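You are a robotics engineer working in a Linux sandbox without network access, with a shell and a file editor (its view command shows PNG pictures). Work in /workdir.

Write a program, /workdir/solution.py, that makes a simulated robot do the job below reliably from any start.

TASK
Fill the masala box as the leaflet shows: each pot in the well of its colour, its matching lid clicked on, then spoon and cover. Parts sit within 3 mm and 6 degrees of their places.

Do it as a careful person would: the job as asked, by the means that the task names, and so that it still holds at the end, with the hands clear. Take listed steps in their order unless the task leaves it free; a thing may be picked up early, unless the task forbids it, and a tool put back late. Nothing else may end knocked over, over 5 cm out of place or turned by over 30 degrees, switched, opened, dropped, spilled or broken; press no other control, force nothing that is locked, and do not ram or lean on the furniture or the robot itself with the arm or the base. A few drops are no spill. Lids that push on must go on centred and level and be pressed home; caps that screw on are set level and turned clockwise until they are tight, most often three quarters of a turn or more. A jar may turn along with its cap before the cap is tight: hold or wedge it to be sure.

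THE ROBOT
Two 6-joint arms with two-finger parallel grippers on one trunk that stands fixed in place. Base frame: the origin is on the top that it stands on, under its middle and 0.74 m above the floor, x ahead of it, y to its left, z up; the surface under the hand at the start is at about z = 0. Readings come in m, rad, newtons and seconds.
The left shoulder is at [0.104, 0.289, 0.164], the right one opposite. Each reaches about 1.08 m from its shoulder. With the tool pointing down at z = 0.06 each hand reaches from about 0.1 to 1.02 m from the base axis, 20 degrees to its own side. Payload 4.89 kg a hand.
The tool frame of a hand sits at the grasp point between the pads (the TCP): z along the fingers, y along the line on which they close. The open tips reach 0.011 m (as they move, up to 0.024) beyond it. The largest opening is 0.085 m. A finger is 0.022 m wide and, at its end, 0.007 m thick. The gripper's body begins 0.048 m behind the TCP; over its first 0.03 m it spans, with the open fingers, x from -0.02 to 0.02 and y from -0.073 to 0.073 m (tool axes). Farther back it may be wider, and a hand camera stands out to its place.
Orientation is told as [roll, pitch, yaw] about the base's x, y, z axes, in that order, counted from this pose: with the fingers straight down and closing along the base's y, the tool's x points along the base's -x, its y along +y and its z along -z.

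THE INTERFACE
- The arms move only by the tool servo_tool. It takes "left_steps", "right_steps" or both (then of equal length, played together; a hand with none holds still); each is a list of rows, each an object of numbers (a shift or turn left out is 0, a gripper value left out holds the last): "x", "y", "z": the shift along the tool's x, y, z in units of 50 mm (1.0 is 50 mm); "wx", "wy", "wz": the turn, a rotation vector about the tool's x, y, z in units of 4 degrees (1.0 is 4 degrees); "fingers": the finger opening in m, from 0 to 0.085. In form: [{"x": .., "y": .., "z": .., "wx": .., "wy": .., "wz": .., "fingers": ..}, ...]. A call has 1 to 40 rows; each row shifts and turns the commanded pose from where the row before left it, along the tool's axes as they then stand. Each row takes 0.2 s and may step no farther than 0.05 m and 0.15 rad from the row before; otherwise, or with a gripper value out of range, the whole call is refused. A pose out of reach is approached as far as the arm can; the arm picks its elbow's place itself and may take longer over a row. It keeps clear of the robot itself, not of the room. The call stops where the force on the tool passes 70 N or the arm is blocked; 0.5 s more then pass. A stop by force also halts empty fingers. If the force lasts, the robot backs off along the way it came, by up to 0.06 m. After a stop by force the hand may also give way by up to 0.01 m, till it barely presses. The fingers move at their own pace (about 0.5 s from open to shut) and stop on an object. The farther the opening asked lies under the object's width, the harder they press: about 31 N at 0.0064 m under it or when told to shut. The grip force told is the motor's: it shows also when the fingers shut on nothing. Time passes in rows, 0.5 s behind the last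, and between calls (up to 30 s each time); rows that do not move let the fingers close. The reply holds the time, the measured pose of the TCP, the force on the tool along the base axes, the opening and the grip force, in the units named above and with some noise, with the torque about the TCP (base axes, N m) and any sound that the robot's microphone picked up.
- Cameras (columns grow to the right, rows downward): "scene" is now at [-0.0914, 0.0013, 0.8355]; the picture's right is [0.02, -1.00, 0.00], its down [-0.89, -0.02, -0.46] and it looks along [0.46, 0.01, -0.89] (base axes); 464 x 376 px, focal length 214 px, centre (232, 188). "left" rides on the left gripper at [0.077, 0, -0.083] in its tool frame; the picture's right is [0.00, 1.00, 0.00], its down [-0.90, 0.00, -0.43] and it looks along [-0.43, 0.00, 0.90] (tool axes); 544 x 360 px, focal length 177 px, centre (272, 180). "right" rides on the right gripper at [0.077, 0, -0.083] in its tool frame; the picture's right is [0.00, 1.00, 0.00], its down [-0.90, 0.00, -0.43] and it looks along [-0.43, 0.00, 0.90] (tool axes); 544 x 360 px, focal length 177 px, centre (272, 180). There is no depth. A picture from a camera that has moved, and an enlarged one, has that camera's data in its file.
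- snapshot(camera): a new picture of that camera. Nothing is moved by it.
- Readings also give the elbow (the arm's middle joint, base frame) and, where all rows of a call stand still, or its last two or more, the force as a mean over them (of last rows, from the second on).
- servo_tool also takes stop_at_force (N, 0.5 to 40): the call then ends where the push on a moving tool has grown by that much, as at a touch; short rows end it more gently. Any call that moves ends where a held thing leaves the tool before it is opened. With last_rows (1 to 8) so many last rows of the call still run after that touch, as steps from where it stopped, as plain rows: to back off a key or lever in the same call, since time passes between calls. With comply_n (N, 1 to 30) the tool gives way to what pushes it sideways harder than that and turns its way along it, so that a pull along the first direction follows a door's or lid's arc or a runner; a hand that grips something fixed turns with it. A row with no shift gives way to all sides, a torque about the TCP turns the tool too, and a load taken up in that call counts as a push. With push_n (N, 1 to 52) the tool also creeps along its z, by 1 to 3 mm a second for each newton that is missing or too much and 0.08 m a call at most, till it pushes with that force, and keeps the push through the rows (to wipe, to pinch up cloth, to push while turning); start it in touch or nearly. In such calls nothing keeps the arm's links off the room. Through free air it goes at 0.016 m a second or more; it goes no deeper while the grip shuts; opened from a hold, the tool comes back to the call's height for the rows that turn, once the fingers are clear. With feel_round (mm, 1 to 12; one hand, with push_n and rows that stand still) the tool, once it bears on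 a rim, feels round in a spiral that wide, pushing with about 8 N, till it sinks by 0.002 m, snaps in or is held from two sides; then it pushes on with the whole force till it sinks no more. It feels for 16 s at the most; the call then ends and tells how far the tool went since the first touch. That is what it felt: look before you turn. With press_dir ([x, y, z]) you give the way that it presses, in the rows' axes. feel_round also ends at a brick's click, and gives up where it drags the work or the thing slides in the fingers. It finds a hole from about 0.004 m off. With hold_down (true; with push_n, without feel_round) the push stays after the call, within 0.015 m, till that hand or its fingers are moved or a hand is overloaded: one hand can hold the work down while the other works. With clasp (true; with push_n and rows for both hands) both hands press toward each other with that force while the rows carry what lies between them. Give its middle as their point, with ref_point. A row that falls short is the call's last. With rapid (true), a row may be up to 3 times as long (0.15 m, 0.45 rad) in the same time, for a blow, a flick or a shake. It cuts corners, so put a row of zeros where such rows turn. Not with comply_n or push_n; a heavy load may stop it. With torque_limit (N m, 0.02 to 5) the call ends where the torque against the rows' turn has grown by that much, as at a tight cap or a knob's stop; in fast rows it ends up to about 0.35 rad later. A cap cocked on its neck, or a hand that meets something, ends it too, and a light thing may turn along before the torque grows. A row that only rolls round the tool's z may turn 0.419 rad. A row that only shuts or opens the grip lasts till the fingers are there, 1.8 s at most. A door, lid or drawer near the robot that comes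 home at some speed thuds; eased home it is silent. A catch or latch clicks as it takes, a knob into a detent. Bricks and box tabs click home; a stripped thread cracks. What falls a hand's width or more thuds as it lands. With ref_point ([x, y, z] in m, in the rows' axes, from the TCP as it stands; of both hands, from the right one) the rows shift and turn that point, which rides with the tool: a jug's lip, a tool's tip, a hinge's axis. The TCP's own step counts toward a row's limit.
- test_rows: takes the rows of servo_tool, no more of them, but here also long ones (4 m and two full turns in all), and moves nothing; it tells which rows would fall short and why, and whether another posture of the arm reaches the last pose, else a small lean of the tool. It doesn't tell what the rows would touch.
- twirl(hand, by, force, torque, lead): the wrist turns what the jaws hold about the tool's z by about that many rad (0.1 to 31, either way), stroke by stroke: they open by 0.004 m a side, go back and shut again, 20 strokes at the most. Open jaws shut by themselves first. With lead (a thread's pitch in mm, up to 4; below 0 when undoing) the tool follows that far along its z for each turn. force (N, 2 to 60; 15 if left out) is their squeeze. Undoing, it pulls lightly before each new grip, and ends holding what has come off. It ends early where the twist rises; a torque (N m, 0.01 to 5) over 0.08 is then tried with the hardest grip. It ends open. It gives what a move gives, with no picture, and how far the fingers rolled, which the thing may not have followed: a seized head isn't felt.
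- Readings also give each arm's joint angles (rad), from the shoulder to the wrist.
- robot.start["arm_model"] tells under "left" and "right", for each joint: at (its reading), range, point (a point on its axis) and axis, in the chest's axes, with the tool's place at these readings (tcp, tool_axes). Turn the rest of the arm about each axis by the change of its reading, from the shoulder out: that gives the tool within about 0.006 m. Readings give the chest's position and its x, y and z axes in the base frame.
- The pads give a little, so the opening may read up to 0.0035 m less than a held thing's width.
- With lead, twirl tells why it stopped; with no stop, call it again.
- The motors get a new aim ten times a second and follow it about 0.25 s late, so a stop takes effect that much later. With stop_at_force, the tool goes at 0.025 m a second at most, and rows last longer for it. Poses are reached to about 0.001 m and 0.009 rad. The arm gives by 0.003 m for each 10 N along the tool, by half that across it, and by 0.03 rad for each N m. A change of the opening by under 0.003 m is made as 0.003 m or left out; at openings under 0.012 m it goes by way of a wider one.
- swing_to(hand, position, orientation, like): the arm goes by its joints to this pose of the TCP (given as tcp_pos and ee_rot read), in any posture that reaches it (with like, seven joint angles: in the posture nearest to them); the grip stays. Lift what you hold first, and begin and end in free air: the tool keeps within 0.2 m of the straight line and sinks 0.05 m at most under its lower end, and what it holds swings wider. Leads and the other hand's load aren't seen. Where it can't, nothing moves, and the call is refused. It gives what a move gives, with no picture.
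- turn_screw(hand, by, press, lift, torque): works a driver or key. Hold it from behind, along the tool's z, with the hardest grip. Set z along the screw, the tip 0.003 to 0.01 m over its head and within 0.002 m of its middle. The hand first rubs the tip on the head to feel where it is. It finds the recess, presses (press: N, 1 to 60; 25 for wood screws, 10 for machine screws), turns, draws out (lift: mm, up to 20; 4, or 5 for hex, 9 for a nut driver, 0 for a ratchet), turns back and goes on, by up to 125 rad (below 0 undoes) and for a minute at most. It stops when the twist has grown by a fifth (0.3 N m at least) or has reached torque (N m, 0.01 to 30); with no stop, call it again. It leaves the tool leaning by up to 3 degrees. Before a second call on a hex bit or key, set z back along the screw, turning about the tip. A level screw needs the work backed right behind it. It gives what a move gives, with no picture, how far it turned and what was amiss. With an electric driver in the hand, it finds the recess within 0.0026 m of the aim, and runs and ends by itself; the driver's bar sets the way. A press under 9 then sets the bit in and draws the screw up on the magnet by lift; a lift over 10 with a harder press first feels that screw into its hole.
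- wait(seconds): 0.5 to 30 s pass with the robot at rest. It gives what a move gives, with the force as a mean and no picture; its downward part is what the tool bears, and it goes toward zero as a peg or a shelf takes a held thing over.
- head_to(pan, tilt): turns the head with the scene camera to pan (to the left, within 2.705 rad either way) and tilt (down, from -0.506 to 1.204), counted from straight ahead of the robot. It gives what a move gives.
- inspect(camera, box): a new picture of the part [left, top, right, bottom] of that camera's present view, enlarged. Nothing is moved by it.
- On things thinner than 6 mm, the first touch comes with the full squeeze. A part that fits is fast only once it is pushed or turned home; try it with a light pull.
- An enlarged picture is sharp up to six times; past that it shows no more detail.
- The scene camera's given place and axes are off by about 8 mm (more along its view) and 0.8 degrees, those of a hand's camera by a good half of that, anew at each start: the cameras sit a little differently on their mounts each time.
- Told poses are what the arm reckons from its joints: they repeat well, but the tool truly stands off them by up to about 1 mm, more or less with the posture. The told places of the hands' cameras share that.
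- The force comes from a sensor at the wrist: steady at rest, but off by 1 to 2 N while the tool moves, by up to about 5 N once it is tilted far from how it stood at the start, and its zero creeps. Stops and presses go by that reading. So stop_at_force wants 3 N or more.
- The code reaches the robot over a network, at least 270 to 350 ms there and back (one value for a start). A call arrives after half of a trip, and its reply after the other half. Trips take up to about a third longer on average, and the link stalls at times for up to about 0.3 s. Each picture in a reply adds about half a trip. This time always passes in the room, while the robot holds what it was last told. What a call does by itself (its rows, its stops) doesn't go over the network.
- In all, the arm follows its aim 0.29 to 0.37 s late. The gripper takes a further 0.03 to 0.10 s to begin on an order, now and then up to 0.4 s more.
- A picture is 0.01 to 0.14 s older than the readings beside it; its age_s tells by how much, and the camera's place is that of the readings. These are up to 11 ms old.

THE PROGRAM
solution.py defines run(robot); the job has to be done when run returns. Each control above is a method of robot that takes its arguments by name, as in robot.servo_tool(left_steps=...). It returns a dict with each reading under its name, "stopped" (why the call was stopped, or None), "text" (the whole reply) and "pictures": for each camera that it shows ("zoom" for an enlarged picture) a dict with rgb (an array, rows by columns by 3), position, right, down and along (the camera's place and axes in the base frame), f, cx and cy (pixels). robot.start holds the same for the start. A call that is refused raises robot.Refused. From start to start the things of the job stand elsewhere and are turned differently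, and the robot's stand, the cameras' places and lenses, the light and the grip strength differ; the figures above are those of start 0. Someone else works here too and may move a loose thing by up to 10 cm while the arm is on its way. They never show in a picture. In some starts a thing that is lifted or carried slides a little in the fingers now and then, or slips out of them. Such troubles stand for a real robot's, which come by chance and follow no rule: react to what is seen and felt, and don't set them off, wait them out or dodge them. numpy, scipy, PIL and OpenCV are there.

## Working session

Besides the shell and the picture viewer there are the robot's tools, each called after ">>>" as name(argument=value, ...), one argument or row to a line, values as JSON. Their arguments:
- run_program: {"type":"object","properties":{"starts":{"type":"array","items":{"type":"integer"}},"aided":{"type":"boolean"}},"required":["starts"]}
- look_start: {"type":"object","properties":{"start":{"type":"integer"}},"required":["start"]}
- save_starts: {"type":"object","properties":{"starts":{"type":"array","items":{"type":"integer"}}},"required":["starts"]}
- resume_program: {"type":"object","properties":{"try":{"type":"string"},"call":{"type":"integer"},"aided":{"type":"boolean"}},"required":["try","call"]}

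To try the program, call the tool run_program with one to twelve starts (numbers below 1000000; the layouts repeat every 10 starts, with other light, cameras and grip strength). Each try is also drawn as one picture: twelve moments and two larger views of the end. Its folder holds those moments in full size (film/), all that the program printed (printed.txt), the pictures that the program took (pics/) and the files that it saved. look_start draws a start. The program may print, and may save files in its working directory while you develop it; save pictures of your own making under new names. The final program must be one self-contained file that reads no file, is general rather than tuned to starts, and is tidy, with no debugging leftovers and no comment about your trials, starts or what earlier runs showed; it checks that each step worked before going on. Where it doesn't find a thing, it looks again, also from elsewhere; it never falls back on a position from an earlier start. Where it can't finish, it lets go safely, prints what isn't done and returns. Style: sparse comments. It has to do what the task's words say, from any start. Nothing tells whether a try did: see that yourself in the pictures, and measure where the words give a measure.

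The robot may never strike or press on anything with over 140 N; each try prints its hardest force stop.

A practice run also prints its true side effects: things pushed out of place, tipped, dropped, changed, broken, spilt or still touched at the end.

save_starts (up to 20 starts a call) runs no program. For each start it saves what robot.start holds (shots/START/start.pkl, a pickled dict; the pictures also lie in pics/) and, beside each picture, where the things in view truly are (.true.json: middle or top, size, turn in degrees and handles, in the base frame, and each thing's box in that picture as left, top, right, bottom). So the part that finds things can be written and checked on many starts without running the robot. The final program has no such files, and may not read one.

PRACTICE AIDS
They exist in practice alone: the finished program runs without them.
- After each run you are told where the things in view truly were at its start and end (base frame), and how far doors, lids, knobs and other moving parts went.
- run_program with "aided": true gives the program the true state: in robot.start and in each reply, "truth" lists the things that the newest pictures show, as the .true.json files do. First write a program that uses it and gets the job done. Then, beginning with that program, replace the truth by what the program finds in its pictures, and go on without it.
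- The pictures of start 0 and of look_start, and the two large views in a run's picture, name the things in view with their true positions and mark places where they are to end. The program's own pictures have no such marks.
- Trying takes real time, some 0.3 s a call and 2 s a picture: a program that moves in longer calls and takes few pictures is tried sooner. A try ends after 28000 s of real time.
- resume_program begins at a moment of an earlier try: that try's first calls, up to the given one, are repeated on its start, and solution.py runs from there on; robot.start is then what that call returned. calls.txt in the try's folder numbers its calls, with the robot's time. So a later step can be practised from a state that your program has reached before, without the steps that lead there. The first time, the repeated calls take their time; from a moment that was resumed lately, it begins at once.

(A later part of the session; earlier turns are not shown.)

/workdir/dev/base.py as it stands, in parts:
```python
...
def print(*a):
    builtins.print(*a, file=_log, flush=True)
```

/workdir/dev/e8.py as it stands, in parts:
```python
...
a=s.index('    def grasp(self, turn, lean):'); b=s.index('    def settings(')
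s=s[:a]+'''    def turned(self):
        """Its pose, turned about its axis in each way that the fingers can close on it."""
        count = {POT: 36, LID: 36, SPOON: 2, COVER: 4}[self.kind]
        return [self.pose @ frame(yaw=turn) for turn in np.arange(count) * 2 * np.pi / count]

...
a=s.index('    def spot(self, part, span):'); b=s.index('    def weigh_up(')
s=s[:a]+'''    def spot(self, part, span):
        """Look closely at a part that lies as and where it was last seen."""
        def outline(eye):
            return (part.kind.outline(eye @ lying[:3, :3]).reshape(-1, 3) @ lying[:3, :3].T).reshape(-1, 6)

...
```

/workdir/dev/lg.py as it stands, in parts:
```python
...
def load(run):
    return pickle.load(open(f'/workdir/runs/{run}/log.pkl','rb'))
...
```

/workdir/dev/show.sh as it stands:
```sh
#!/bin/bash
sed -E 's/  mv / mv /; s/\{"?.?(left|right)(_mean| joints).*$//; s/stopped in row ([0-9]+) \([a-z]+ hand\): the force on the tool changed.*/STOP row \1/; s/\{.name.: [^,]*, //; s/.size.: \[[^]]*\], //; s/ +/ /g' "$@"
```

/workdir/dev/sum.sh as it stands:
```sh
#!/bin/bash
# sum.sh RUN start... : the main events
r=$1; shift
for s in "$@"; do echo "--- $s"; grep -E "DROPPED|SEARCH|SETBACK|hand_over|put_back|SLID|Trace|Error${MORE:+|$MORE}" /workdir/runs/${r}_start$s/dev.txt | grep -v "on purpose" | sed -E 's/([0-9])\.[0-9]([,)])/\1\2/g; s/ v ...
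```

>>> run_program(
  starts=[5,7,11,14,16,18],
  aided=true,
)

```text
start 5: the program ran to its end; ended at 1112 s after 548 calls; force stops 0; side effects: none; picture: runs/022_start5/film.png
truly, at the start (base frame, m): masala box base middle [0.253, -0.039, 0.022], turned -82.0 degrees; turmeric pot middle [0.409, 0.329, 0.027], turned -90.0 degrees; chilli pot middle [0.338, 0.394, 0.027], turned -177.0 degrees; fenugreek pot middle [0.426, 0.181, 0.027], turned 81.0 degrees; cumin pot middle [0.338, 0.251, 0.027], turned -90.0 degrees; mustard pot middle [0.409, 0.407, 0.027], turned -90.0 degrees; salt pot middle [0.338, 0.329, 0.027], turned -90.0 degrees; rock salt pot middle [0.409, 0.251, 0.027], turned -90.0 degrees; wooden spice spoon middle [0.232, 0.407, 0.011], turned 0.0 degrees; masala box cover middle [0.317, -0.338, 0.042], turned -91.0 degrees; yellow spice lid middle [0.197, 0.251, 0.01], turned 90.0 degrees; red spice lid middle [0.268, 0.173, 0.01], turned 90.0 degrees; green spice lid middle [0.338, 0.173, 0.01], turned 90.0 degrees; black spice lid middle [0.268, 0.251, 0.01], turned 90.0 degrees; white spice lid middle [0.197, 0.173, 0.01], turned 90.0 degrees; pink spice lid middle [0.256, 0.343, 0.01], turned -173.0 degrees
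truly, at the end (base frame, m): masala box base middle [0.253, -0.039, 0.022], turned -82.0 degrees; turmeric pot middle [0.314, 0.035, 0.043], turned -97.0 degrees; chilli pot middle [0.321, -0.029, 0.043], turned 115.0 degrees; fenugreek pot middle [0.332, -0.096, 0.043], turned 43.0 degrees; cumin pot middle [0.249, 0.026, 0.043], turned -63.0 degrees; mustard pot middle [0.258, -0.04, 0.043], turned -127.0 degrees; salt pot middle [0.266, -0.105, 0.043], turned -122.0 degrees; rock salt pot middle [0.182, 0.017, 0.043], turned -97.0 degrees; wooden spice spoon middle [0.192, -0.083, 0.045], turned -82.0 degrees; masala box cover middle [0.254, -0.04, 0.062], turned -82.0 degrees; yellow spice lid middle [0.314, 0.035, 0.063], turned 103.0 degrees; red spice lid middle [0.321, -0.029, 0.063], turned 92.0 degrees; green spice lid middle [0.332, -0.096, 0.063], turned 18.0 degrees; brown spice lid middle [0.249, 0.026, 0.063], turned 42.0 degrees; black spice lid middle [0.258, -0.04, 0.063], turned 136.0 degrees; white spice lid middle [0.266, -0.105, 0.063], turned 39.0 degrees
The box is filled and covered.

start 7: the program ran to its end; ended at 1177 s after 612 calls; force stops 0; side effects: none; picture: runs/022_start7/film.png
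truly, at the start (base frame, m): masala box base middle [0.323, -0.065, 0.022], turned -90.0 degrees; turmeric pot middle [0.459, 0.279, 0.027], turned -90.0 degrees; chilli pot middle [0.388, 0.357, 0.027], turned -90.0 degrees; fenugreek pot middle [0.459, 0.123, 0.027], turned -90.0 degrees; cumin pot middle [0.388, 0.201, 0.027], turned -90.0 degrees; mustard pot middle [0.459, 0.357, 0.027], turned -90.0 degrees; salt pot middle [0.388, 0.279, 0.027], turned -90.0 degrees; rock salt pot middle [0.459, 0.201, 0.027], turned -90.0 degrees; wooden spice spoon middle [0.282, 0.357, 0.011], turned 0.0 degrees; masala box cover middle [0.338, -0.389, 0.042], turned 46.0 degrees; yellow spice lid middle [0.247, 0.201, 0.01], turned 90.0 degrees; red spice lid middle [0.318, 0.123, 0.01], turned 90.0 degrees; green spice lid middle [0.388, 0.123, 0.01], turned 90.0 degrees; black spice lid middle [0.318, 0.201, 0.01], turned 90.0 degrees; white spice lid middle [0.247, 0.123, 0.01], turned 90.0 degrees; pink spice lid middle [0.318, 0.279, 0.01], turned 90.0 degrees
truly, at the end (base frame, m): masala box base middle [0.323, -0.065, 0.022], turned -90.0 degrees; turmeric pot middle [0.393, 0.001, 0.043], turned -90.0 degrees; chilli pot middle [0.395, -0.066, 0.043], turned -124.0 degrees; fenugreek pot middle [0.394, -0.132, 0.043], turned -135.0 degrees; cumin pot middle [0.328, 0.001, 0.043], turned -90.0 degrees; mustard pot middle [0.328, -0.064, 0.043], turned -134.0 degrees; salt pot middle [0.328, -0.131, 0.043], turned -138.0 degrees; rock salt pot middle [0.262, 0.0, 0.043], turned -90.0 degrees; wooden spice spoon middle [0.257, -0.098, 0.045], turned -90.0 degrees; masala box cover middle [0.322, -0.065, 0.062], turned 0.0 degrees; yellow spice lid middle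 [0.393, 0.001, 0.063], turned 76.0 degrees; red spice lid middle [0.395, -0.066, 0.063], turned -6.0 degrees; green spice lid middle [0.394, -0.132, 0.063], turned 81.0 degrees; brown spice lid middle [0.328, 0.001, 0.063], turned 106.0 degrees; black spice lid middle [0.328, -0.064, 0.063], turned 14.0 degrees; white spice lid middle [0.328, -0.131, 0.063], turned 20.0 degrees
The box is filled and covered.

start 11: the program ran to its end; ended at 693 s after 325 calls; force stops 0; side effects: none; picture: runs/022_start11/film.png
truly, at the start (base frame, m): masala box base middle [0.208, -0.109, 0.022], turned 96.0 degrees; turmeric pot middle [0.409, 0.279, 0.027], turned -90.0 degrees; chilli pot middle [0.338, 0.357, 0.027], turned -90.0 degrees; fenugreek pot middle [0.409, 0.123, 0.027], turned -90.0 degrees; cumin pot middle [0.338, 0.201, 0.027], turned -90.0 degrees; mustard pot middle [0.425, 0.366, 0.027], turned -42.0 degrees; salt pot middle [0.338, 0.279, 0.027], turned -90.0 degrees; rock salt pot middle [0.409, 0.201, 0.027], turned -90.0 degrees; wooden spice spoon middle [0.251, 0.352, 0.011], turned -1.0 degrees; masala box cover middle [0.34, -0.457, 0.042], turned 96.0 degrees; yellow spice lid middle [0.197, 0.201, 0.01], turned 90.0 degrees; red spice lid middle [0.268, 0.123, 0.01], turned 90.0 degrees; green spice lid middle [0.338, 0.123, 0.01], turned 90.0 degrees; brown spice lid middle [0.074, 0.272, 0.006], turned -175.0 degrees; black spice lid middle [0.268, 0.201, 0.01], turned 90.0 degrees; white spice lid middle [0.197, 0.123, 0.01], turned 90.0 degrees
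truly, at the end (base frame, m): masala box base middle [0.208, -0.109, 0.022], turned 96.0 degrees; turmeric pot middle [0.145, -0.183, 0.043], turned -96.0 degrees; chilli pot middle [0.139, -0.116, 0.043], turned -114.0 degrees; fenugreek pot middle [0.132, -0.051, 0.043], turned -129.0 degrees; cumin pot middle [0.211, -0.176, 0.043], turned -100.0 degrees; mustard pot middle [0.204, -0.109, 0.043], turned -81.0 degrees; salt pot middle [0.198, -0.044, 0.043], turned 42.0 degrees; rock salt pot middle [0.277, -0.169, 0.043], turned -99.0 degrees; wooden spice spoon middle [0.251, 0.352, 0.011], turned -2.0 degrees; masala box cover middle [0.34, -0.457, 0.042], turned 96.0 degrees; yellow spice lid middle [0.145, -0.183, 0.063], turned 84.0 degrees; red spice lid middle [0.139, -0.116, 0.063], turned 1.0 degrees; green spice lid middle [0.39, -0.069, 0.006], turned 66.0 degrees; brown spice lid middle [0.074, 0.272, 0.006], turned -175.0 degrees; black spice lid middle [0.268, 0.201, 0.01], turned 90.0 degrees; white spice lid middle [0.197, 0.122, 0.01], turned 90.0 degrees
Stopped: row 2 steps farther than a row can; nothing moved. Not done: green lid, brown lid, black lid, white lid, pink lid, spoon, cover.

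start 14: the program ran to its end; ended at 1042 s after 520 calls; force stops 0; side effects: none; picture: runs/022_start14/film.png
truly, at the start (base frame, m): masala box base middle [0.329, 0.083, 0.022], turned -85.0 degrees; turmeric pot middle [0.462, 0.448, 0.027], turned -118.0 degrees; chilli pot middle [0.37, 0.511, 0.027], turned -87.0 degrees; fenugreek pot middle [0.455, 0.282, 0.027], turned -87.0 degrees; cumin pot middle [0.38, 0.356, 0.027], turned -87.0 degrees; mustard pot middle [0.441, 0.516, 0.027], turned -87.0 degrees; salt pot middle [0.375, 0.433, 0.027], turned -87.0 degrees; rock salt pot middle [0.45, 0.36, 0.027], turned -87.0 degrees; wooden spice spoon middle [0.264, 0.505, 0.011], turned 3.0 degrees; masala box cover middle [0.233, -0.219, 0.042], turned 95.0 degrees; yellow spice lid middle [0.239, 0.347, 0.01], turned 93.0 degrees; red spice lid middle [0.314, 0.273, 0.01], turned 93.0 degrees; green spice lid middle [0.385, 0.278, 0.01], turned 93.0 degrees; brown spice lid middle [0.234, 0.425, 0.01], turned 93.0 degrees; black spice lid middle [0.309, 0.351, 0.01], turned 93.0 degrees; white spice lid middle [0.243, 0.269, 0.01], turned 93.0 degrees
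truly, at the end (base frame, m): masala box base middle [0.329, 0.083, 0.022], turned -85.0 degrees; turmeric pot middle [0.395, 0.154, 0.043], turned -104.0 degrees; chilli pot middle [0.4, 0.089, 0.043], turned -126.0 degrees; fenugreek pot middle [0.405, 0.024, 0.043], turned -116.0 degrees; cumin pot middle [0.329, 0.148, 0.043], turned -82.0 degrees; mustard pot middle [0.334, 0.083, 0.043], turned -127.0 degrees; salt pot middle [0.339, 0.017, 0.043], turned -127.0 degrees; rock salt pot middle [0.263, 0.143, 0.043], turned -82.0 degrees; wooden spice spoon middle [0.267, 0.042, 0.045], turned -85.0 degrees; masala box cover middle [0.329, 0.083, 0.062], turned 95.0 degrees; yellow spice lid middle [0.395, 0.154, 0.064], turned 144.0 degrees; red spice lid middle [0.4, 0.089, 0.063], turned -166.0 degrees; green spice lid middle [0.405, 0.024, 0.063], turned 85.0 degrees; brown spice lid middle [0.329, 0.148, 0.063], turned 23.0 degrees; black spice lid middle [0.334, 0.083, 0.063], turned 53.0 degrees; white spice lid middle [0.339, 0.016, 0.064], turned 93.0 degrees
The box is filled and covered.

start 16: the program ran to its end; ended at 1131 s after 542 calls; force stops 0; side effects: none; picture: runs/022_start16/film.png
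truly, at the start (base frame, m): masala box base middle [0.204, -0.022, 0.022], turned 86.0 degrees; turmeric pot middle [0.459, 0.329, 0.027], turned -90.0 degrees; chilli pot middle [0.388, 0.407, 0.027], turned -90.0 degrees; fenugreek pot middle [0.459, 0.173, 0.027], turned -90.0 degrees; cumin pot middle [0.388, 0.251, 0.027], turned -90.0 degrees; mustard pot middle [0.477, 0.4, 0.027], turned -123.0 degrees; salt pot middle [0.388, 0.329, 0.027], turned -90.0 degrees; rock salt pot middle [0.459, 0.251, 0.027], turned -90.0 degrees; wooden spice spoon middle [0.299, 0.413, 0.011], turned 167.0 degrees; masala box cover middle [0.338, -0.384, 0.042], turned 0.0 degrees; yellow spice lid middle [0.247, 0.251, 0.01], turned 90.0 degrees; red spice lid middle [0.318, 0.173, 0.01], turned 90.0 degrees; green spice lid middle [0.388, 0.173, 0.01], turned 90.0 degrees; black spice lid middle [0.318, 0.251, 0.01], turned 90.0 degrees; white spice lid middle [0.247, 0.173, 0.01], turned 90.0 degrees; pink spice lid middle [0.318, 0.329, 0.01], turned 90.0 degrees
truly, at the end (base frame, m): masala box base middle [0.204, -0.022, 0.022], turned 86.0 degrees; turmeric pot middle [0.131, -0.081, 0.043], turned -95.0 degrees; chilli pot middle [0.135, -0.017, 0.043], turned -146.0 degrees; cumin pot middle [0.196, -0.088, 0.043], turned -94.0 degrees; mustard pot middle [0.201, -0.022, 0.043], turned -164.0 degrees; salt pot middle [0.204, 0.046, 0.043], turned -135.0 degrees; rock salt pot middle [0.262, -0.093, 0.043], turned -95.0 degrees; wooden spice spoon middle [0.273, 0.008, 0.045], turned 85.0 degrees; masala box cover middle [0.205, -0.021, 0.062], turned -4.0 degrees; yellow spice lid middle [0.131, -0.081, 0.063], turned 85.0 degrees; red spice lid middle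 [0.135, -0.017, 0.063], turned 110.0 degrees; green spice lid middle [0.14, 0.048, 0.063], turned 94.0 degrees; brown spice lid middle [0.196, -0.088, 0.063], turned 8.0 degrees; black spice lid middle [0.201, -0.022, 0.063], turned 130.0 degrees; white spice lid middle [0.204, 0.046, 0.063], turned 78.0 degrees; pink spice lid middle [0.262, -0.093, 0.063], turned 86.0 degrees
The box is filled and covered.

start 18: the program ran to its end; ended at 1044 s after 531 calls; force stops 0; side effects: none; picture: runs/022_start18/film.png
truly, at the start (base frame, m): masala box base middle [0.286, -0.031, 0.022], turned 98.0 degrees; turmeric pot middle [0.459, 0.329, 0.027], turned -90.0 degrees; chilli pot middle [0.388, 0.419, 0.027], turned 114.0 degrees; fenugreek pot middle [0.459, 0.173, 0.027], turned -90.0 degrees; cumin pot middle [0.388, 0.251, 0.027], turned -90.0 degrees; mustard pot middle [0.459, 0.407, 0.027], turned -90.0 degrees; salt pot middle [0.388, 0.329, 0.027], turned -90.0 degrees; rock salt pot middle [0.459, 0.251, 0.027], turned -90.0 degrees; wooden spice spoon middle [0.282, 0.407, 0.011], turned 0.0 degrees; masala box cover middle [0.38, -0.386, 0.042], turned -93.0 degrees; yellow spice lid middle [0.247, 0.251, 0.01], turned 90.0 degrees; red spice lid middle [0.318, 0.173, 0.01], turned 90.0 degrees; green spice lid middle [0.388, 0.173, 0.01], turned 90.0 degrees; brown spice lid middle [0.138, 0.275, 0.006], turned -146.0 degrees; black spice lid middle [0.318, 0.251, 0.01], turned 90.0 degrees; white spice lid middle [0.247, 0.173, 0.01], turned 90.0 degrees
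truly, at the end (base frame, m): masala box base middle [0.285, -0.032, 0.022], turned 99.0 degrees; turmeric pot middle [0.227, -0.109, 0.043], turned -96.0 degrees; chilli pot middle [0.215, -0.043, 0.043], turned 94.0 degrees; fenugreek pot middle [0.207, 0.022, 0.043], turned -125.0 degrees; cumin pot middle [0.292, -0.097, 0.043], turned -89.0 degrees; mustard pot middle [0.282, -0.033, 0.043], turned -126.0 degrees; salt pot middle [0.272, 0.032, 0.043], turned -127.0 degrees; rock salt pot middle [0.358, -0.089, 0.043], turned -96.0 degrees; wooden spice spoon middle [0.346, 0.011, 0.045], turned 99.0 degrees; masala box cover middle [0.285, -0.032, 0.062], turned -81.0 degrees; yellow spice lid middle [0.227, -0.109, 0.063], turned 99.0 degrees; red spice lid middle [0.215, -0.043, 0.063], turned 74.0 degrees; green spice lid middle [0.207, 0.022, 0.063], turned 108.0 degrees; brown spice lid middle [0.292, -0.097, 0.063], turned -138.0 degrees; black spice lid middle [0.282, -0.033, 0.063], turned 144.0 degrees; white spice lid middle [0.272, 0.032, 0.063], turned 104.0 degrees
The box is filled and covered.
```

```bash
cd /workdir; MORE="SEATED (spoon|cover)" dev/sum.sh 022 5 7 11 14 16 18
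```

```text
--- 5
[99 192s] SETBACK the fingers met something beside the brown pot
[103 197s] SETBACK the brown pot is not where it was
[265 519s] SLID brown lid (-2,-0,0,-0,-0,0) true (290,-4,90) f83 y38 t0
[289 564s] DROPPED black lid at (300,-4,106)
[321 622s] SEARCH 71s black lid (268,46) 0.144 v312 6 (297,22,75)t3 (298,23,74)t5 true (297,22,76) f69 y123 t0
[333 671s] SEARCH 6s black lid (297,22) 0 v324 6 (297,22,75)t0 (297,22,75)t0 true (297,22,76) f69 y123 t0
[367 740s] DROPPED white lid at (253,39,107)
[399 798s] SEARCH 7s white lid (228,89) 0 v390 18 (228,89,17)t28 (228,89,17)t28 true (228,89,18) f-4 y69 t28
[410 824s] SLID white lid (-2,-0,0,0,0,-0) true (287,-54,88) f81 y41 t1
[460 931s] DROPPED spoon at (244,364,116)
[492 986s] SEARCH 6s spoon (253,410) 0 v483 7 (252,409,11)t1 (252,409,11)t1 true (253,409,11) f4 y-3 t0
[509 1028s] SEATED spoon (0,-0,0) y0.2 true (192,-83,45) f38 y-82 t0
[527 1067s] DROPPED cover at (311,-235,172)
[547 1107s] SEATED cover (1,-0,0) y0.3 true (254,-40,62) f20 y-82 t0
--- 7
[53 100s] SETBACK the left hand did not arrive (stopped in row 5 (left hand): the held thing left the tool; the commanded pose is now the measured one)
[84 153s] SEARCH 4s yellow pot (458,284) 0 v75 5 (458,284,25)t0 (458,284,25)t0 true (458,284,27) f4 y-90 t0
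[222 411s] SETBACK the fingers met something beside the yellow lid
[226 416s] SETBACK the yellow lid is not where it was
[348 647s] DROPPED black lid at (333,76,104)
[380 701s] SEARCH 7s black lid (328,132) 0 v371 16 (327,131,10)t0 (327,131,10)t0 true (327,131,10) f4 y73 t0
[411 768s] DROPPED white lid at (288,29,105)
[443 823s] SEARCH 6s white lid (269,78) 0 v434 20 (270,69,22)t12 (270,69,22)t12 true (270,69,22) f10 y81 t11
[454 847s] SLID white lid (-0,0,2,-0,-0,-0) true (375,-104,89) f81 y22 t3
[500 932s] DROPPED spoon at (266,-57,115)
[532 988s] SEARCH 6s spoon (270,76) 0 v523 0 true (272,21,76) f69 y-74 t0
[544 1013s] SEARCH 46s spoon (283,-6) 0.144 v535 26 (274,20,76)t2 (277,20,72)t7 true (272,21,76) f69 y-74 t0
[556 1060s] SEARCH 6s spoon (274,20) 0 v547 2 (274,19,77)t1 (274,18,75)t180 true (272,21,76) f69 y-74 t0
[572 1091s] SEATED spoon (-1,-0,0) y0.4 true (257,-99,45) f38 y-90 t0
[590 1130s] DROPPED cover at (334,-193,170)
[611 1173s] SEATED cover (1,-1,0) y-0.0 true (322,-65,62) f20 y0 t0
--- 11
[134 266s] SETBACK the left hand did not arrive (stopped in row 5 (left hand): the held thing left the tool; the commanded pose is now the measured one)
[165 322s] SEARCH 76s white pot (337,279) 0.144 v156 1 (329,329,26)t89 true (330,330,27) f1 y-171 t90
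[177 371s] SEARCH 6s white pot (329,329) 0 v168 2 (329,329,27)t89 (329,329,27)t89 true (330,330,27) f1 y-171 t90
[185 393s] == hand_over white pot
[234 496s] DROPPED yellow lid at (203,33,107)
[266 554s] SEARCH 5s yellow lid (196,124) 0 v257 20 (202,98,21)t6 (202,98,21)t6 true (202,98,22) f12 y87 t6
[318 677s] == put_back green lid
--- 14
[235 462s] DROPPED brown lid at (304,281,108)
[267 517s] SEARCH 29s brown lid (252,333) 0.144 v258 5 (277,345,18)t18 (277,345,18)t17 true (279,344,18) f1 y76 t18
[279 564s] SEARCH 5s brown lid (277,345) 0 v270 20 (277,345,18)t18 (277,345,18)t18 true (279,344,18) f1 y76 t18
[360 718s] DROPPED pink lid at (310,338,106)
[392 773s] SEARCH 6s pink lid (310,409) 0 v383 18 (310,409,10)t0 (310,409,10)t0 
[426 841s] DROPPED spoon at (264,326,115)
[458 895s] SEARCH 6s spoon (268,389) 0 v449 8 (268,388,11)t1 (268,388,11)t1 true (270,388,11) f4 y-22 t0
[474 933s] SEATED spoon (0,0,0) y-0.0 true (267,42,45) f38 y-85 t0
[492 971s] DROPPED cover at (319,51,172)
[519 1036s] SEATED cover (0,0,-0) y-0.4 true (329,83,62) f20 y95 t0
--- 16
[66 135s] SETBACK the fingers met something beside the red pot
[70 140s] SETBACK the red pot is not where it was
[223 456s] DROPPED red lid at (247,95,103)
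[255 513s] SEARCH 5s red lid (300,150) 0 v246 20 (299,150,15)t12 (298,150,15)t12 true (298,151,16) f4 y86 t12
[358 752s] DROPPED white lid at (247,78,106)
[390 809s] SEARCH 6s white lid (244,165) 0 v381 16 (244,165,10)t0 (244,165,10)t0 true (243,166,10) f4 y84 t0
[401 836s] SLID white lid (-1,-0,2,-0,-140,-0) true (245,78,91) f85 y74 t1
[447 925s] DROPPED spoon at (290,208,114)
[479 984s] SEARCH 6s spoon (293,270) 0 v470 7 (294,270,11)t1 (294,270,11)t1 true (293,271,11) f4 y133 t0
[495 1023s] SEATED spoon (-0,-0,0) y-0.4 true (273,8,45) f38 y85 t0
[513 1066s] DROPPED cover at (205,-23,168)
[524 1097s] SETBACK the fingers met something beside the cover
[535 1113s] SLID cover (3,8,6,48,-36,-43) true (198,-21,131) f80 y-7 t3
[541 1125s] SEATED cover (-0,-0,0) y-0.3 true (205,-21,62) f20 y-4 t0
--- 18
[201 377s] DROPPED red lid at (281,87,104)
[233 430s] SEARCH 5s red lid (297,163) 0 v224 19 (296,159,16)t15 (296,159,16)t15 true (298,160,16) f2 y53 t14
[366 712s] DROPPED pink lid at (400,-120,105)
[398 770s] SEARCH 6s pink lid (444,-90) 0 v389 19 (446,-91,7)t180 (446,-91,7)t180 
[406 794s] == hand_over pink lid
[443 868s] DROPPED spoon at (293,341,116)
[475 923s] SEARCH 6s spoon (293,372) 0 v466 6 (293,371,12)t1 (293,371,12)t1 true (294,372,11) f4 y10 t0
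[492 963s] SEATED spoon (-1,-0,0) y0.3 true (346,11,45) f38 y99 t0
[510 1001s] DROPPED cover at (284,-32,171)
[530 1039s] SEATED cover (-0,0,0) y-0.0 true (285,-32,62) f20 y-81 t0
```

```bash
cd /workdir; awk -F'[][ ]' '$2>=305 && $2<=330' runs/022_start11/dev.txt | grep -v " fit " | dev/show.sh; echo; for s in 5 7 16; do grep -B8 -A3 "fingers met" runs/022_start$s/dev.txt | grep -v " fit " | dev/show.sh | cut -c1-190| head -12; echo; done
```

```text
[305 649s] track 305 box (207.9,-109.8,0.0)y95.9 t0.0 q0.68 moved (0.3,0.3,0.0)
[305 649s] SEATED red lid (-0.3,-0.6,0.0) y0.0 true (139.0,-116.0,64.0) f58 y1 t0
[305 649s] == click red lid
[306 652s] mv l 1 (140.0,-117.1,114.3) 0.00 0.00 -0.68 F [-0.3, 1.1, -0.3] gap 0.0 32.6 
[307 655s] mv l 14 stop_at_force=3 (140.2,-117.1,95.1) 0.00 0.00 -0.68 F [0.5, 0.3, 1.1] gap 0.0 35.1 STOP touch 
[308 658s] mv l 9 (140.4,-117.5,93.5) -0.00 -0.00 -0.68 F [-0.4, 3.4, 24.3] gap 0.0 35.2 {'heard': 'snap'}
[309 659s] mv l 2 (140.3,-116.4,132.5) 0.00 0.00 -0.68 F [-0.2, 0.4, -0.2] gap 0.0 32.3 
[309 659s] == attend green lid
[310 659s] chose 1s left (338.6,123.9,26.6)y50.0 t0.0 room (6.7) r (406.5) rel 0
[311 666s] mv l 20 (339.0,125.6,99.7) 0.01 0.00 0.88 F [-0.1, 0.0, 0.1] gap 0.0636 0.0 
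[313 670s] mv l 2 stop_at_force=5 (339.7,125.2,48.5) 0.01 0.00 0.87 F [0.2, -0.3, 0.6] gap 0.0636 0.0 
[314 672s] mv l 8 stop_at_force=4 (340.0,124.3,25.3) 0.00 -0.00 0.87 F [-0.1, 0.2, 0.7] gap 0.0636 0.0 
[316 675s] mv l 1 (340.0,124.3,25.3) 0.00 -0.00 0.87 F [0.2, 0.2, 0.7] gap 0.0524 44.6 
[317 677s] mv l 5 (339.9,124.5,97.7) 0.00 -0.00 0.87 F [0.3, 0.6, -0.7] gap 0.0524 45.0 
[318 677s] chose 0s left (132.1,-51.8,79.5)y-39.1 t0.1 room (3.3) r (476.7) rel 0
[318 677s] == put_back green lid
[319 677s] chose 0s left (390.0,-69.8,24.6)y25.8 t0.1 room (7.1) r (590.4) rel 0
[320 681s] mv l 8 (391.6,-69.0,106.9) 0.00 0.00 0.46 F [-0.2, 1.2, 0.0] gap 0.0524 44.6 
[321 688s] mv l 30 stop_at_force=5 (392.4,-68.7,21.5) 0.00 0.00 0.46 F [0.6, 0.1, 1.1] gap 0.0524 44.6 STOP touch 
[322 689s] mv l 1 (392.4,-68.7,21.5) 0.00 0.00 0.46 F [0.3, 0.1, 0.7] gap 0.0632 0.1 
[323 691s] mv l 3 (391.9,-68.3,93.5) 0.00 0.00 0.46 F [-0.4, 0.3, 0.2] gap 0.0632 0.1 
[324 692s] mv l 3 (390.6,-67.9,200.1) 0.00 0.00 0.46 F [0.0, 0.6, -0.6] gap 0.0632 0.0 

[94 181s] SEATED green pot (0.1,0.5,0.0) y0.0 true (332.0,-95.0,43.0) f20 y43 t0
[94 181s] == attend brown pot
[95 181s] chose 1s left (338.8,252.1,50.3)y0.0 t0.0 room (12.8) r (325.5) rel 0
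[96 186s] mv l 12 (338.0,251.4,120.6) -0.01 -0.00 0.00 F [0.2, 0.6, -0.3] gap 0.0574 0.0 
[98 190s] mv l 1 stop_at_force=5 (337.5,251.7,72.4) -0.00 -0.00 0.00 F [-0.2, 0.6, -0.1] gap 0.0574 0.0 
[99 192s] mv l 8 stop_at_force=4 (338.1,251.2,69.8) -0.00 -0.00 0.00 F [-0.3, 1.0, 0.6] gap 0.0574 0.4 STOP touch 
[99 192s] SETBACK the fingers met something beside the brown pot
[100 194s] mv l 5 (338.2,252.6,141.6) -0.00 0.00 0.00 F [-0.2, 0.4, -0.8] gap 0.0574 0.0 
[100 194s] == attend brown pot
[101 194s] chose 1s left (338.4,252.3,51.0)y-20.0 t0.0 room (11.7) r (325.1) rel 0

[217 401s] SEATED pink pot (0.9,0.4,-0.0) y-0.0 true (262.0,0.0,43.0) f20 y-90 t0
[217 401s] == attend yellow lid
[218 401s] chose 0s left (248.2,201.1,27.0)y0.0 t0.0 room (9.5) r (288.7) rel 0
[219 405s] mv l 8 (247.2,201.0,99.1) 0.00 0.00 -0.00 F [-0.4, -0.8, 0.8] gap 0.0637 0.0 
[221 409s] mv l 2 stop_at_force=5 (247.8,200.6,48.2) 0.00 0.00 -0.00 F [0.3, -0.7, 1.0] gap 0.0637 0.1 
[222 411s] mv l 8 stop_at_force=4 (248.0,200.8,33.8) 0.00 0.00 -0.00 F [-0.2, -0.2, 2.8] gap 0.064 0.6 STOP touch 
[222 411s] SETBACK the fingers met something beside the yellow lid
[223 413s] mv l 5 (247.4,201.0,105.3) 0.00 0.00 -0.00 F [0.2, 0.3, 0.5] gap 0.0637 0.1 
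[223 413s] == attend yellow lid
[224 413s] chose 0s left (248.4,201.2,25.9)y-20.0 t0.0 room (8.5) r (288.7) rel 0

[61 123s] SEATED yellow pot (-0.5,-0.2,0.0) y-0.0 true (130.0,-83.0,43.0) f20 y-94 t0
[61 123s] == attend red pot
[62 123s] chose 1s left (389.0,406.7,49.8)y0.0 t0.0 room (13.2) r (329.2) rel 0
[63 130s] mv l 18 (388.6,408.3,122.2) -0.00 -0.01 0.00 F [-0.5, 0.0, -0.1] gap 0.0578 0.1 
[65 133s] mv l 1 stop_at_force=5 (388.0,407.7,73.3) -0.00 -0.01 0.00 F [-0.2, -0.2, -0.1] gap 0.0578 0.1 
[66 135s] mv l 8 stop_at_force=4 (387.7,407.7,68.7) -0.00 -0.01 0.00 F [-0.6, 0.1, 0.3] gap 0.0578 0.0 STOP touch 
[66 135s] SETBACK the fingers met something beside the red pot
[67 137s] mv l 5 (387.7,407.7,141.3) -0.00 -0.01 0.00 F [-0.1, 0.0, -0.6] gap 0.0578 0.1 
[67 137s] == attend red pot
[68 137s] chose 1s left (388.3,406.7,51.1)y-20.0 t0.0 room (12.6) r (328.5) rel 0
--
[520 1080s] chose 0s right (229.8,-75.6,124.4)y-6.1 t8.6 room (100.9) r (350.3) rel 10
```

```bash
cd /workdir; cat dev/vw.py; ls runs/022_start5 runs/022_start5/pics | head -30
```

```text
import sys,time,pickle,glob
from lg import grid
exec(''.join(open('/workdir/src/'+f).read() for f in ('a_head.py','b_vision.py','c_arm.py','d_job.py')))
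np.set_printoptions(precision=2,suppress=True,linewidth=200)
def mm(v): return "(" + ",".join("%.1f" % (x * 1e3) for x in np.ravel(v)) + ")"
def ps(p): return "None" if p is None else mm(p[:3, 3]) + "y%.1f t%.1f" % (np.degrees(heading(p)), np.degrees(tilt(p)))
def tp(t): return frame((*t['centre'][:2],t['foot_top_z'][0]),np.radians(t['yaw']))
class Run:
    def __init__(s,name):
        d=pickle.load(open(f'/workdir/runs/{name}/views.pkl','rb')); s.e={e['n']:e for e in d['views']}; s.fits=d['fits']
    def view(s,n,cam=None):
        e=s.e[n]
        if cam is None:
            cam=Camera(); cam.mount=e['mount']; cam.wood=e['wood']
        t=e['told']
        v=View(dict(rgb=cv2.imdecode(e['jpg'],1),position=t[:3,3],right=t[:3,0],down=t[:3,1],along=t[:3,2],f=e['f'],cx=e['c'][0],cy=e['c'][1]),cam)
        v.hand,v.gap,v.truth,v.n=e['hand'],e['gap'],e['truth'],n
        return v.without(v.hand,[brick(low - 0.0007, high + 0.0007) for low, high in finger_blocks(v.gap)])
    def of(s,n): return [f for f in s.fits if f['n']==n]
def draw(v,items,k=1.5,gamma=0.8):
    im=cv2.resize((255*(v.rgb/255.)**gamma).astype(np.uint8),None,fx=k,fy=k,interpolation=cv2.INTER_CUBIC)
    for c in cv2.findContours((v.free>0.5).astype(np.uint8),cv2.RETR_LIST,cv2.CHAIN_APPROX_SIMPLE)[0]: cv2.polylines(im,[((c+.5)*k).astype(np.int32)],True,(0,120,255),1)
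    for j,(kind,pose) in enumerate(items):
        P=apply(pose,Trace(v,kind,pose).points if callable(kind) else kind)
        for u in (v.pixels(P)+.5)*k-.5: cv2.circle(im,tuple(np.round(u*16).astype(int)),16,[(0,255,0),(255,0,255),(0,255,255),(255,255,0)][j%4],-1,cv2.LINE_AA,4)
    cv2.putText(im,str(v.n),(5,20),0,0.7,(0,255,255),2)
    return im
if __name__=='__main__':
    cols=int(sys.argv[1]); k=float(sys.argv[2]); ims=[]
    for a in sys.argv[3:]:
        if 'start' in a: r=Run(a); continue
        n=int(a); v=r.view(n); F=r.of(n)
        if F: v.free=np.unpackbits(F[-1]['free'])[:v.free.size].reshape(v.free.shape).astype(np.float32)
        ims.append(draw(v,[(f['points'],f['pose']) for f in F],k))
    grid(ims,'a.png',cols)
runs/022_start5:
calls.txt
dev.txt
film
film.png
pics
printed.txt
solution.py
views.pkl

runs/022_start5/pics:
000_left.json
000_left.png
000_right.json
000_right.png
000_scene.json
000_scene.png
004_right.json
004_right.png
007_zoom.json
007_zoom.png
009_zoom.json
009_zoom.png
012_zoom.json
012_zoom.png
014_zoom.json
014_zoom.png
017_zoom.json
017_zoom.png
021_left.json
```

View /workdir/runs/022_start16/film.png

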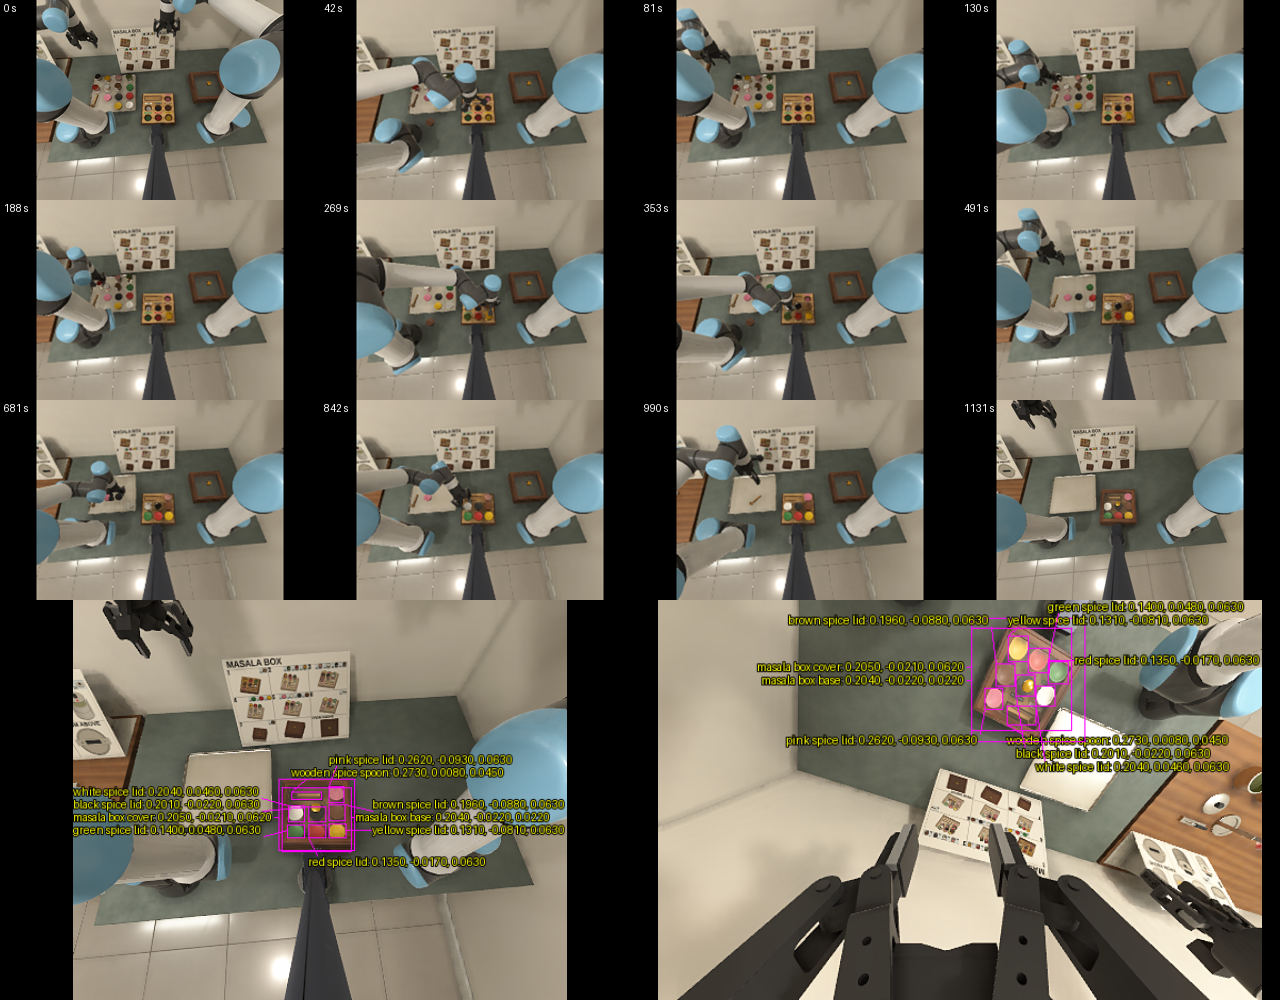

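```bash
cd /workdir; ls runs/022_start16/pics | tr '\n' ' ' | cut -c1-900; ls v | head -30; cat runs/022_start16/printed.txt; python3 - <<'E'
import json,glob
d=json.load(open(glob.glob('/workdir/shots/0/pics/*scene*.true.json')[0])) if glob.glob('/workdir/shots/0/pics/*scene*.true.json') else None
print(json.dumps(d)[:1500])
E
```

```text
000_left.json 000_left.png 000_right.json 000_right.png 000_scene.json 000_scene.png 004_right.json 004_right.png 007_zoom.json 007_zoom.png 009_zoom.json 009_zoom.png 012_zoom.json 012_zoom.png 014_zoom.json 014_zoom.png 017_zoom.json 017_zoom.png 021_left.json 021_left.png 024_zoom.json 024_zoom.png 026_zoom.json 026_zoom.png 029_zoom.json 029_zoom.png 031_zoom.json 031_zoom.png 034_zoom.json 034_zoom.png 037_zoom.json 037_zoom.png 039_zoom.json 039_zoom.png 043_zoom.json 043_zoom.png 047_zoom.json 047_zoom.png 050_zoom.json 050_zoom.png 054_zoom.json 054_zoom.png 057_zoom.json 057_zoom.png 061_zoom.json 061_zoom.png 065_zoom.json 065_zoom.png 072_zoom.json 072_zoom.png 078_zoom.json 078_zoom.png 082_zoom.json 082_zoom.png 089_zoom.json 089_zoom.png 092_zoom.json 092_zoom.png 094_zoom.json 094_zoom.png 098_zoom.json 098_zoom.png 101_zoom.json 101_zoom.png 104_zoom.json 104_zoom.png 108
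a.png
b.png
scenes.png
The box is filled and covered.
{"time_s": 0.0, "things": [{"name": "masala box base", "centre": [0.331, -0.008, 0.022], "size": [0.226, 0.226, 0.043], "yaw": -178.0, "tilt": 0, "foot_top_z": [0.0, 0.043], "box": [204, 166, 260, 217]}, {"name": "turmeric pot", "centre": [0.459, 0.329, 0.027], "size": [0.046, 0.046, 0.046], "yaw": -90.0, "tilt": 0, "foot_top_z": [0.004, 0.05], "box": [150, 157, 163, 171]}, {"name": "chilli pot", "centre": [0.388, 0.407, 0.027], "size": [0.046, 0.046, 0.046], "yaw": -90.0, "tilt": 0, "foot_top_z": [0.004, 0.05], "box": [129, 170, 144, 185]}, {"name": "fenugreek pot", "centre": [0.459, 0.173, 0.027], "size": [0.046, 0.046, 0.046], "yaw": -90.0, "tilt": 0, "foot_top_z": [0.004, 0.05], "box": [185, 157, 197, 171]}, {"name": "cumin pot", "centre": [0.388, 0.251, 0.027], "size": [0.046, 0.046, 0.046], "yaw": -90.0, "tilt": 0, "foot_top_z": [0.004, 0.05], "box": [165, 170, 179, 184]}, {"name": "mustard pot", "centre": [0.459, 0.407, 0.027], "size": [0.046, 0.046, 0.046], "yaw": -90.0, "tilt": 0, "foot_top_z": [0.004, 0.05], "box": [132, 157, 146, 171]}, {"name": "salt pot", "centre": [0.388, 0.329, 0.027], "size": [0.046, 0.046, 0.046], "yaw": -90.0, "tilt": 0, "foot_top_z": [0.004, 0.05], "box": [147, 170, 161, 184]}, {"name": "rock salt pot", "centre": [0.459, 0.251, 0.027], "size": [0.046, 0.046, 0.046], "yaw": -90.0, "tilt": 0, "foot_top_z": [0.004, 0.05], "box": [168, 157, 180, 171]}, {"name": "wooden spice spoon", "centre": [0.282, 0.407, 0.011], "size": [0.1, 0.024, 0.014], 
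```

```bash
cd /workdir; python3 - <<'E'
import cv2,numpy as np
ims=[cv2.imread(f'runs/022_start{s}/pics/029_zoom.png') for s in (16,14,5,7)]
ims=[i for i in ims if i is not None]; print([i.shape for i in ims])
ims=[cv2.resize(i,(640,424)) for i in ims]
while len(ims)<4: ims.append(ims[0]*0)
cv2.imwrite('v/a.png',np.vstack([np.hstack(ims[:2]),np.hstack(ims[2:])]))
E
```

```text
[(360, 544, 3), (360, 544, 3), (360, 544, 3), (360, 544, 3)]
```

View /workdir/v/a.png

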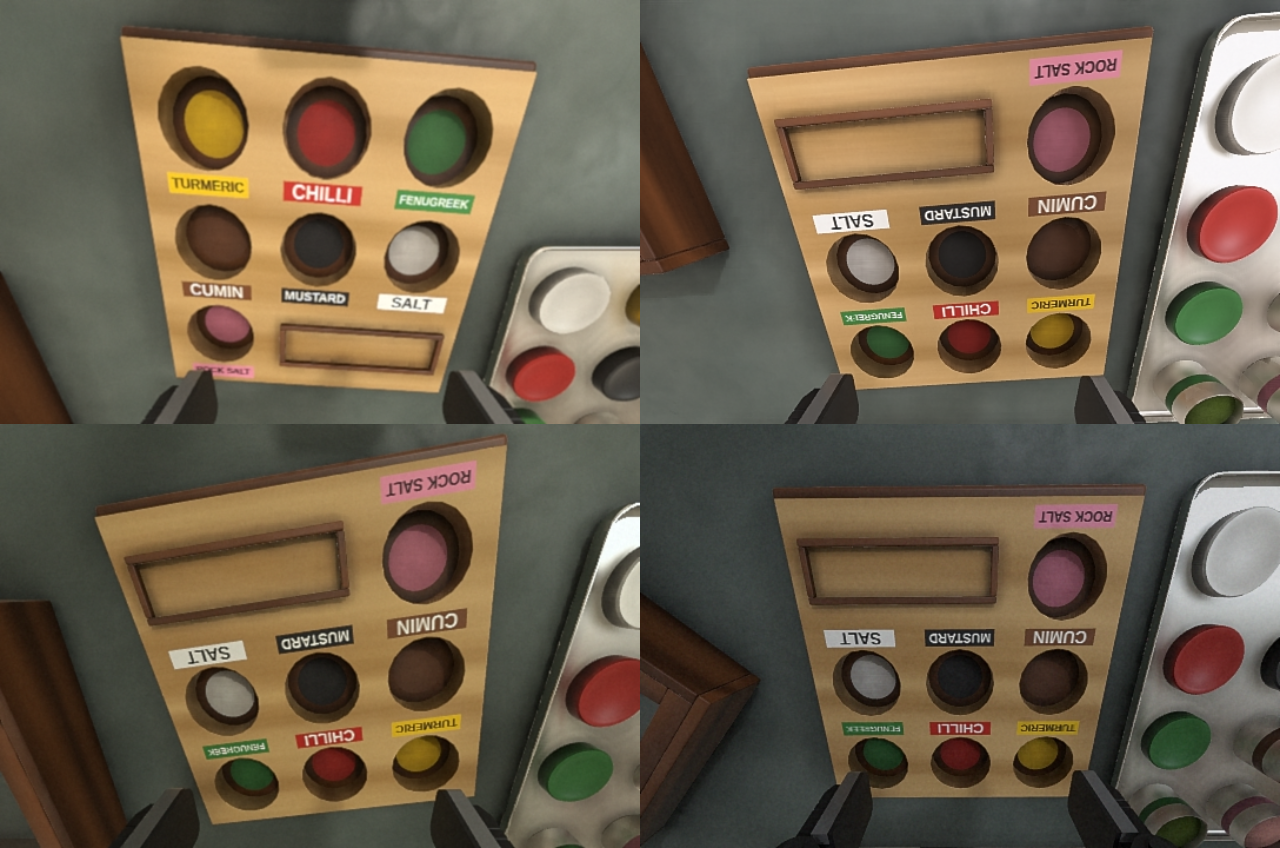

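```bash
cd /workdir; for r in runs/016_* runs/017_* runs/022_*; do echo $(basename $r) $(grep -E "(held|SLID|over|down|SEATED) cover" $r/dev.txt | sed -E 's/\[[0-9]+ [0-9]+s\] +//; s/ cover//; s/true.*//' | tr '\n' ' '); done
```

```text
016_start0 held (0.1,0.7,-0.2,-5.6,-2.2,1.6) over (-0.4,-0.4) down (-0.0,-0.5,-0.3,-3.2,-3.3,4.2) SEATED (-0.4,0.6,0.0) y-0.1
016_start1
016_start2 SLID (10.9,-1.1,0.8,13.0,-129.3,5.0) over (-0.1,0.1) down (0.3,-1.2,0.8,1.3,-0.6,-2.9) SEATED (0.5,1.0,-0.0) y1.6
016_start3 held (0.1,0.5,-0.4,-5.2,1.1,-0.2) over (-0.3,-0.2) down (0.2,-0.2,-0.6,-2.3,-0.7,1.7) SEATED (1.2,-0.7,-0.0) y0.2
016_start4 held (0.5,0.1,-0.2,-3.9,-0.4,-2.2) over (0.4,0.3) down (1.0,-0.3,0.0,-2.4,-6.2,-3.0) SEATED (1.8,-0.0,0.0) y-0.0
016_start6 held (-0.3,-0.2,-0.1,0.7,5.0,0.5) over (0.2,-0.8) down (0.9,0.0,-0.2,-1.2,-4.2,1.7) SEATED (0.4,-0.8,0.0) y-0.4
017_start1 held (-0.1,-0.1,-0.3,0.6,3.2,1.6) over (-0.4,1.0) down (-0.2,0.8,-0.2,-1.9,6.5,-1.7) SEATED (1.6,-1.1,-0.0) y0.0
017_start22 SLID (5.5,0.9,-1.8,-25.7,-2.5,-16.7) over (0.3,-0.1) down (0.3,-0.2,2.9,-3.6,-4.1,-2.3) SEATED (2.1,0.4,0.0) y-0.3
017_start26 held (0.1,0.3,-0.5,-0.7,0.6,2.5) over (0.6,-0.7) down (0.8,-0.2,-0.1,-0.8,0.9,6.1) SEATED (-1.1,-1.1,-0.0) y0.0
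017_start33
017_start5 held (0.4,-0.0,0.2,0.4,-9.6,-0.6) over (-0.4,0.2) down (-0.7,0.1,0.3,-1.8,-2.3,3.0) SEATED (-0.6,-1.3,0.0) y-0.1
017_start7
017_start8 held (0.2,-0.0,-0.1,-2.0,8.3,7.1) over (-0.2,0.0) down (-0.3,-0.5,-0.1,-4.2,0.9,-4.8) SEATED (-0.3,-1.3,0.0) y-0.0
017_start9 held (0.1,0.4,-0.1,-1.5,2.7,3.7) over (-0.2,0.0) down (0.3,0.3,-0.4,-1.4,3.9,5.7) SEATED (1.2,-0.2,0.0) y0.3
022_start11
022_start14 held (0.3,0.1,-0.2,0.0,-0.0,-1.9) over (-0.2,-0.4) down (0.2,-0.7,-0.4,3.2,1.9,0.8) SEATED (0.4,0.1,-0.0) y-0.4
022_start16 SLID (3.1,8.2,6.3,48.8,-36.4,-43.1) over (0.4,-0.1) down (1.2,-0.0,-0.3,1.6,-2.3,-0.1) SEATED (-0.1,-0.2,0.0) y-0.3
022_start18 held (-0.0,0.6,-0.2,-0.0,-0.0,1.9) over (-0.3,-0.3) down (-0.1,0.0,-0.4,-1.9,3.8,0.1) SEATED (-0.1,0.3,0.0) y-0.0
022_start5 held (0.0,1.1,-0.3,-0.0,0.0,3.0) over (0.1,-0.1) down (0.3,-0.1,0.0,-6.5,-0.7,-0.3) SEATED (1.3,-0.2,0.0) y0.3
022_start7 held (-0.1,0.3,0.1,-0.0,-0.0,6.5) over (-0.7,0.0) down (-1.2,-0.3,-0.6,-0.7,-1.0,0.5) SEATED (1.6,-1.7,0.0) y-0.0
```

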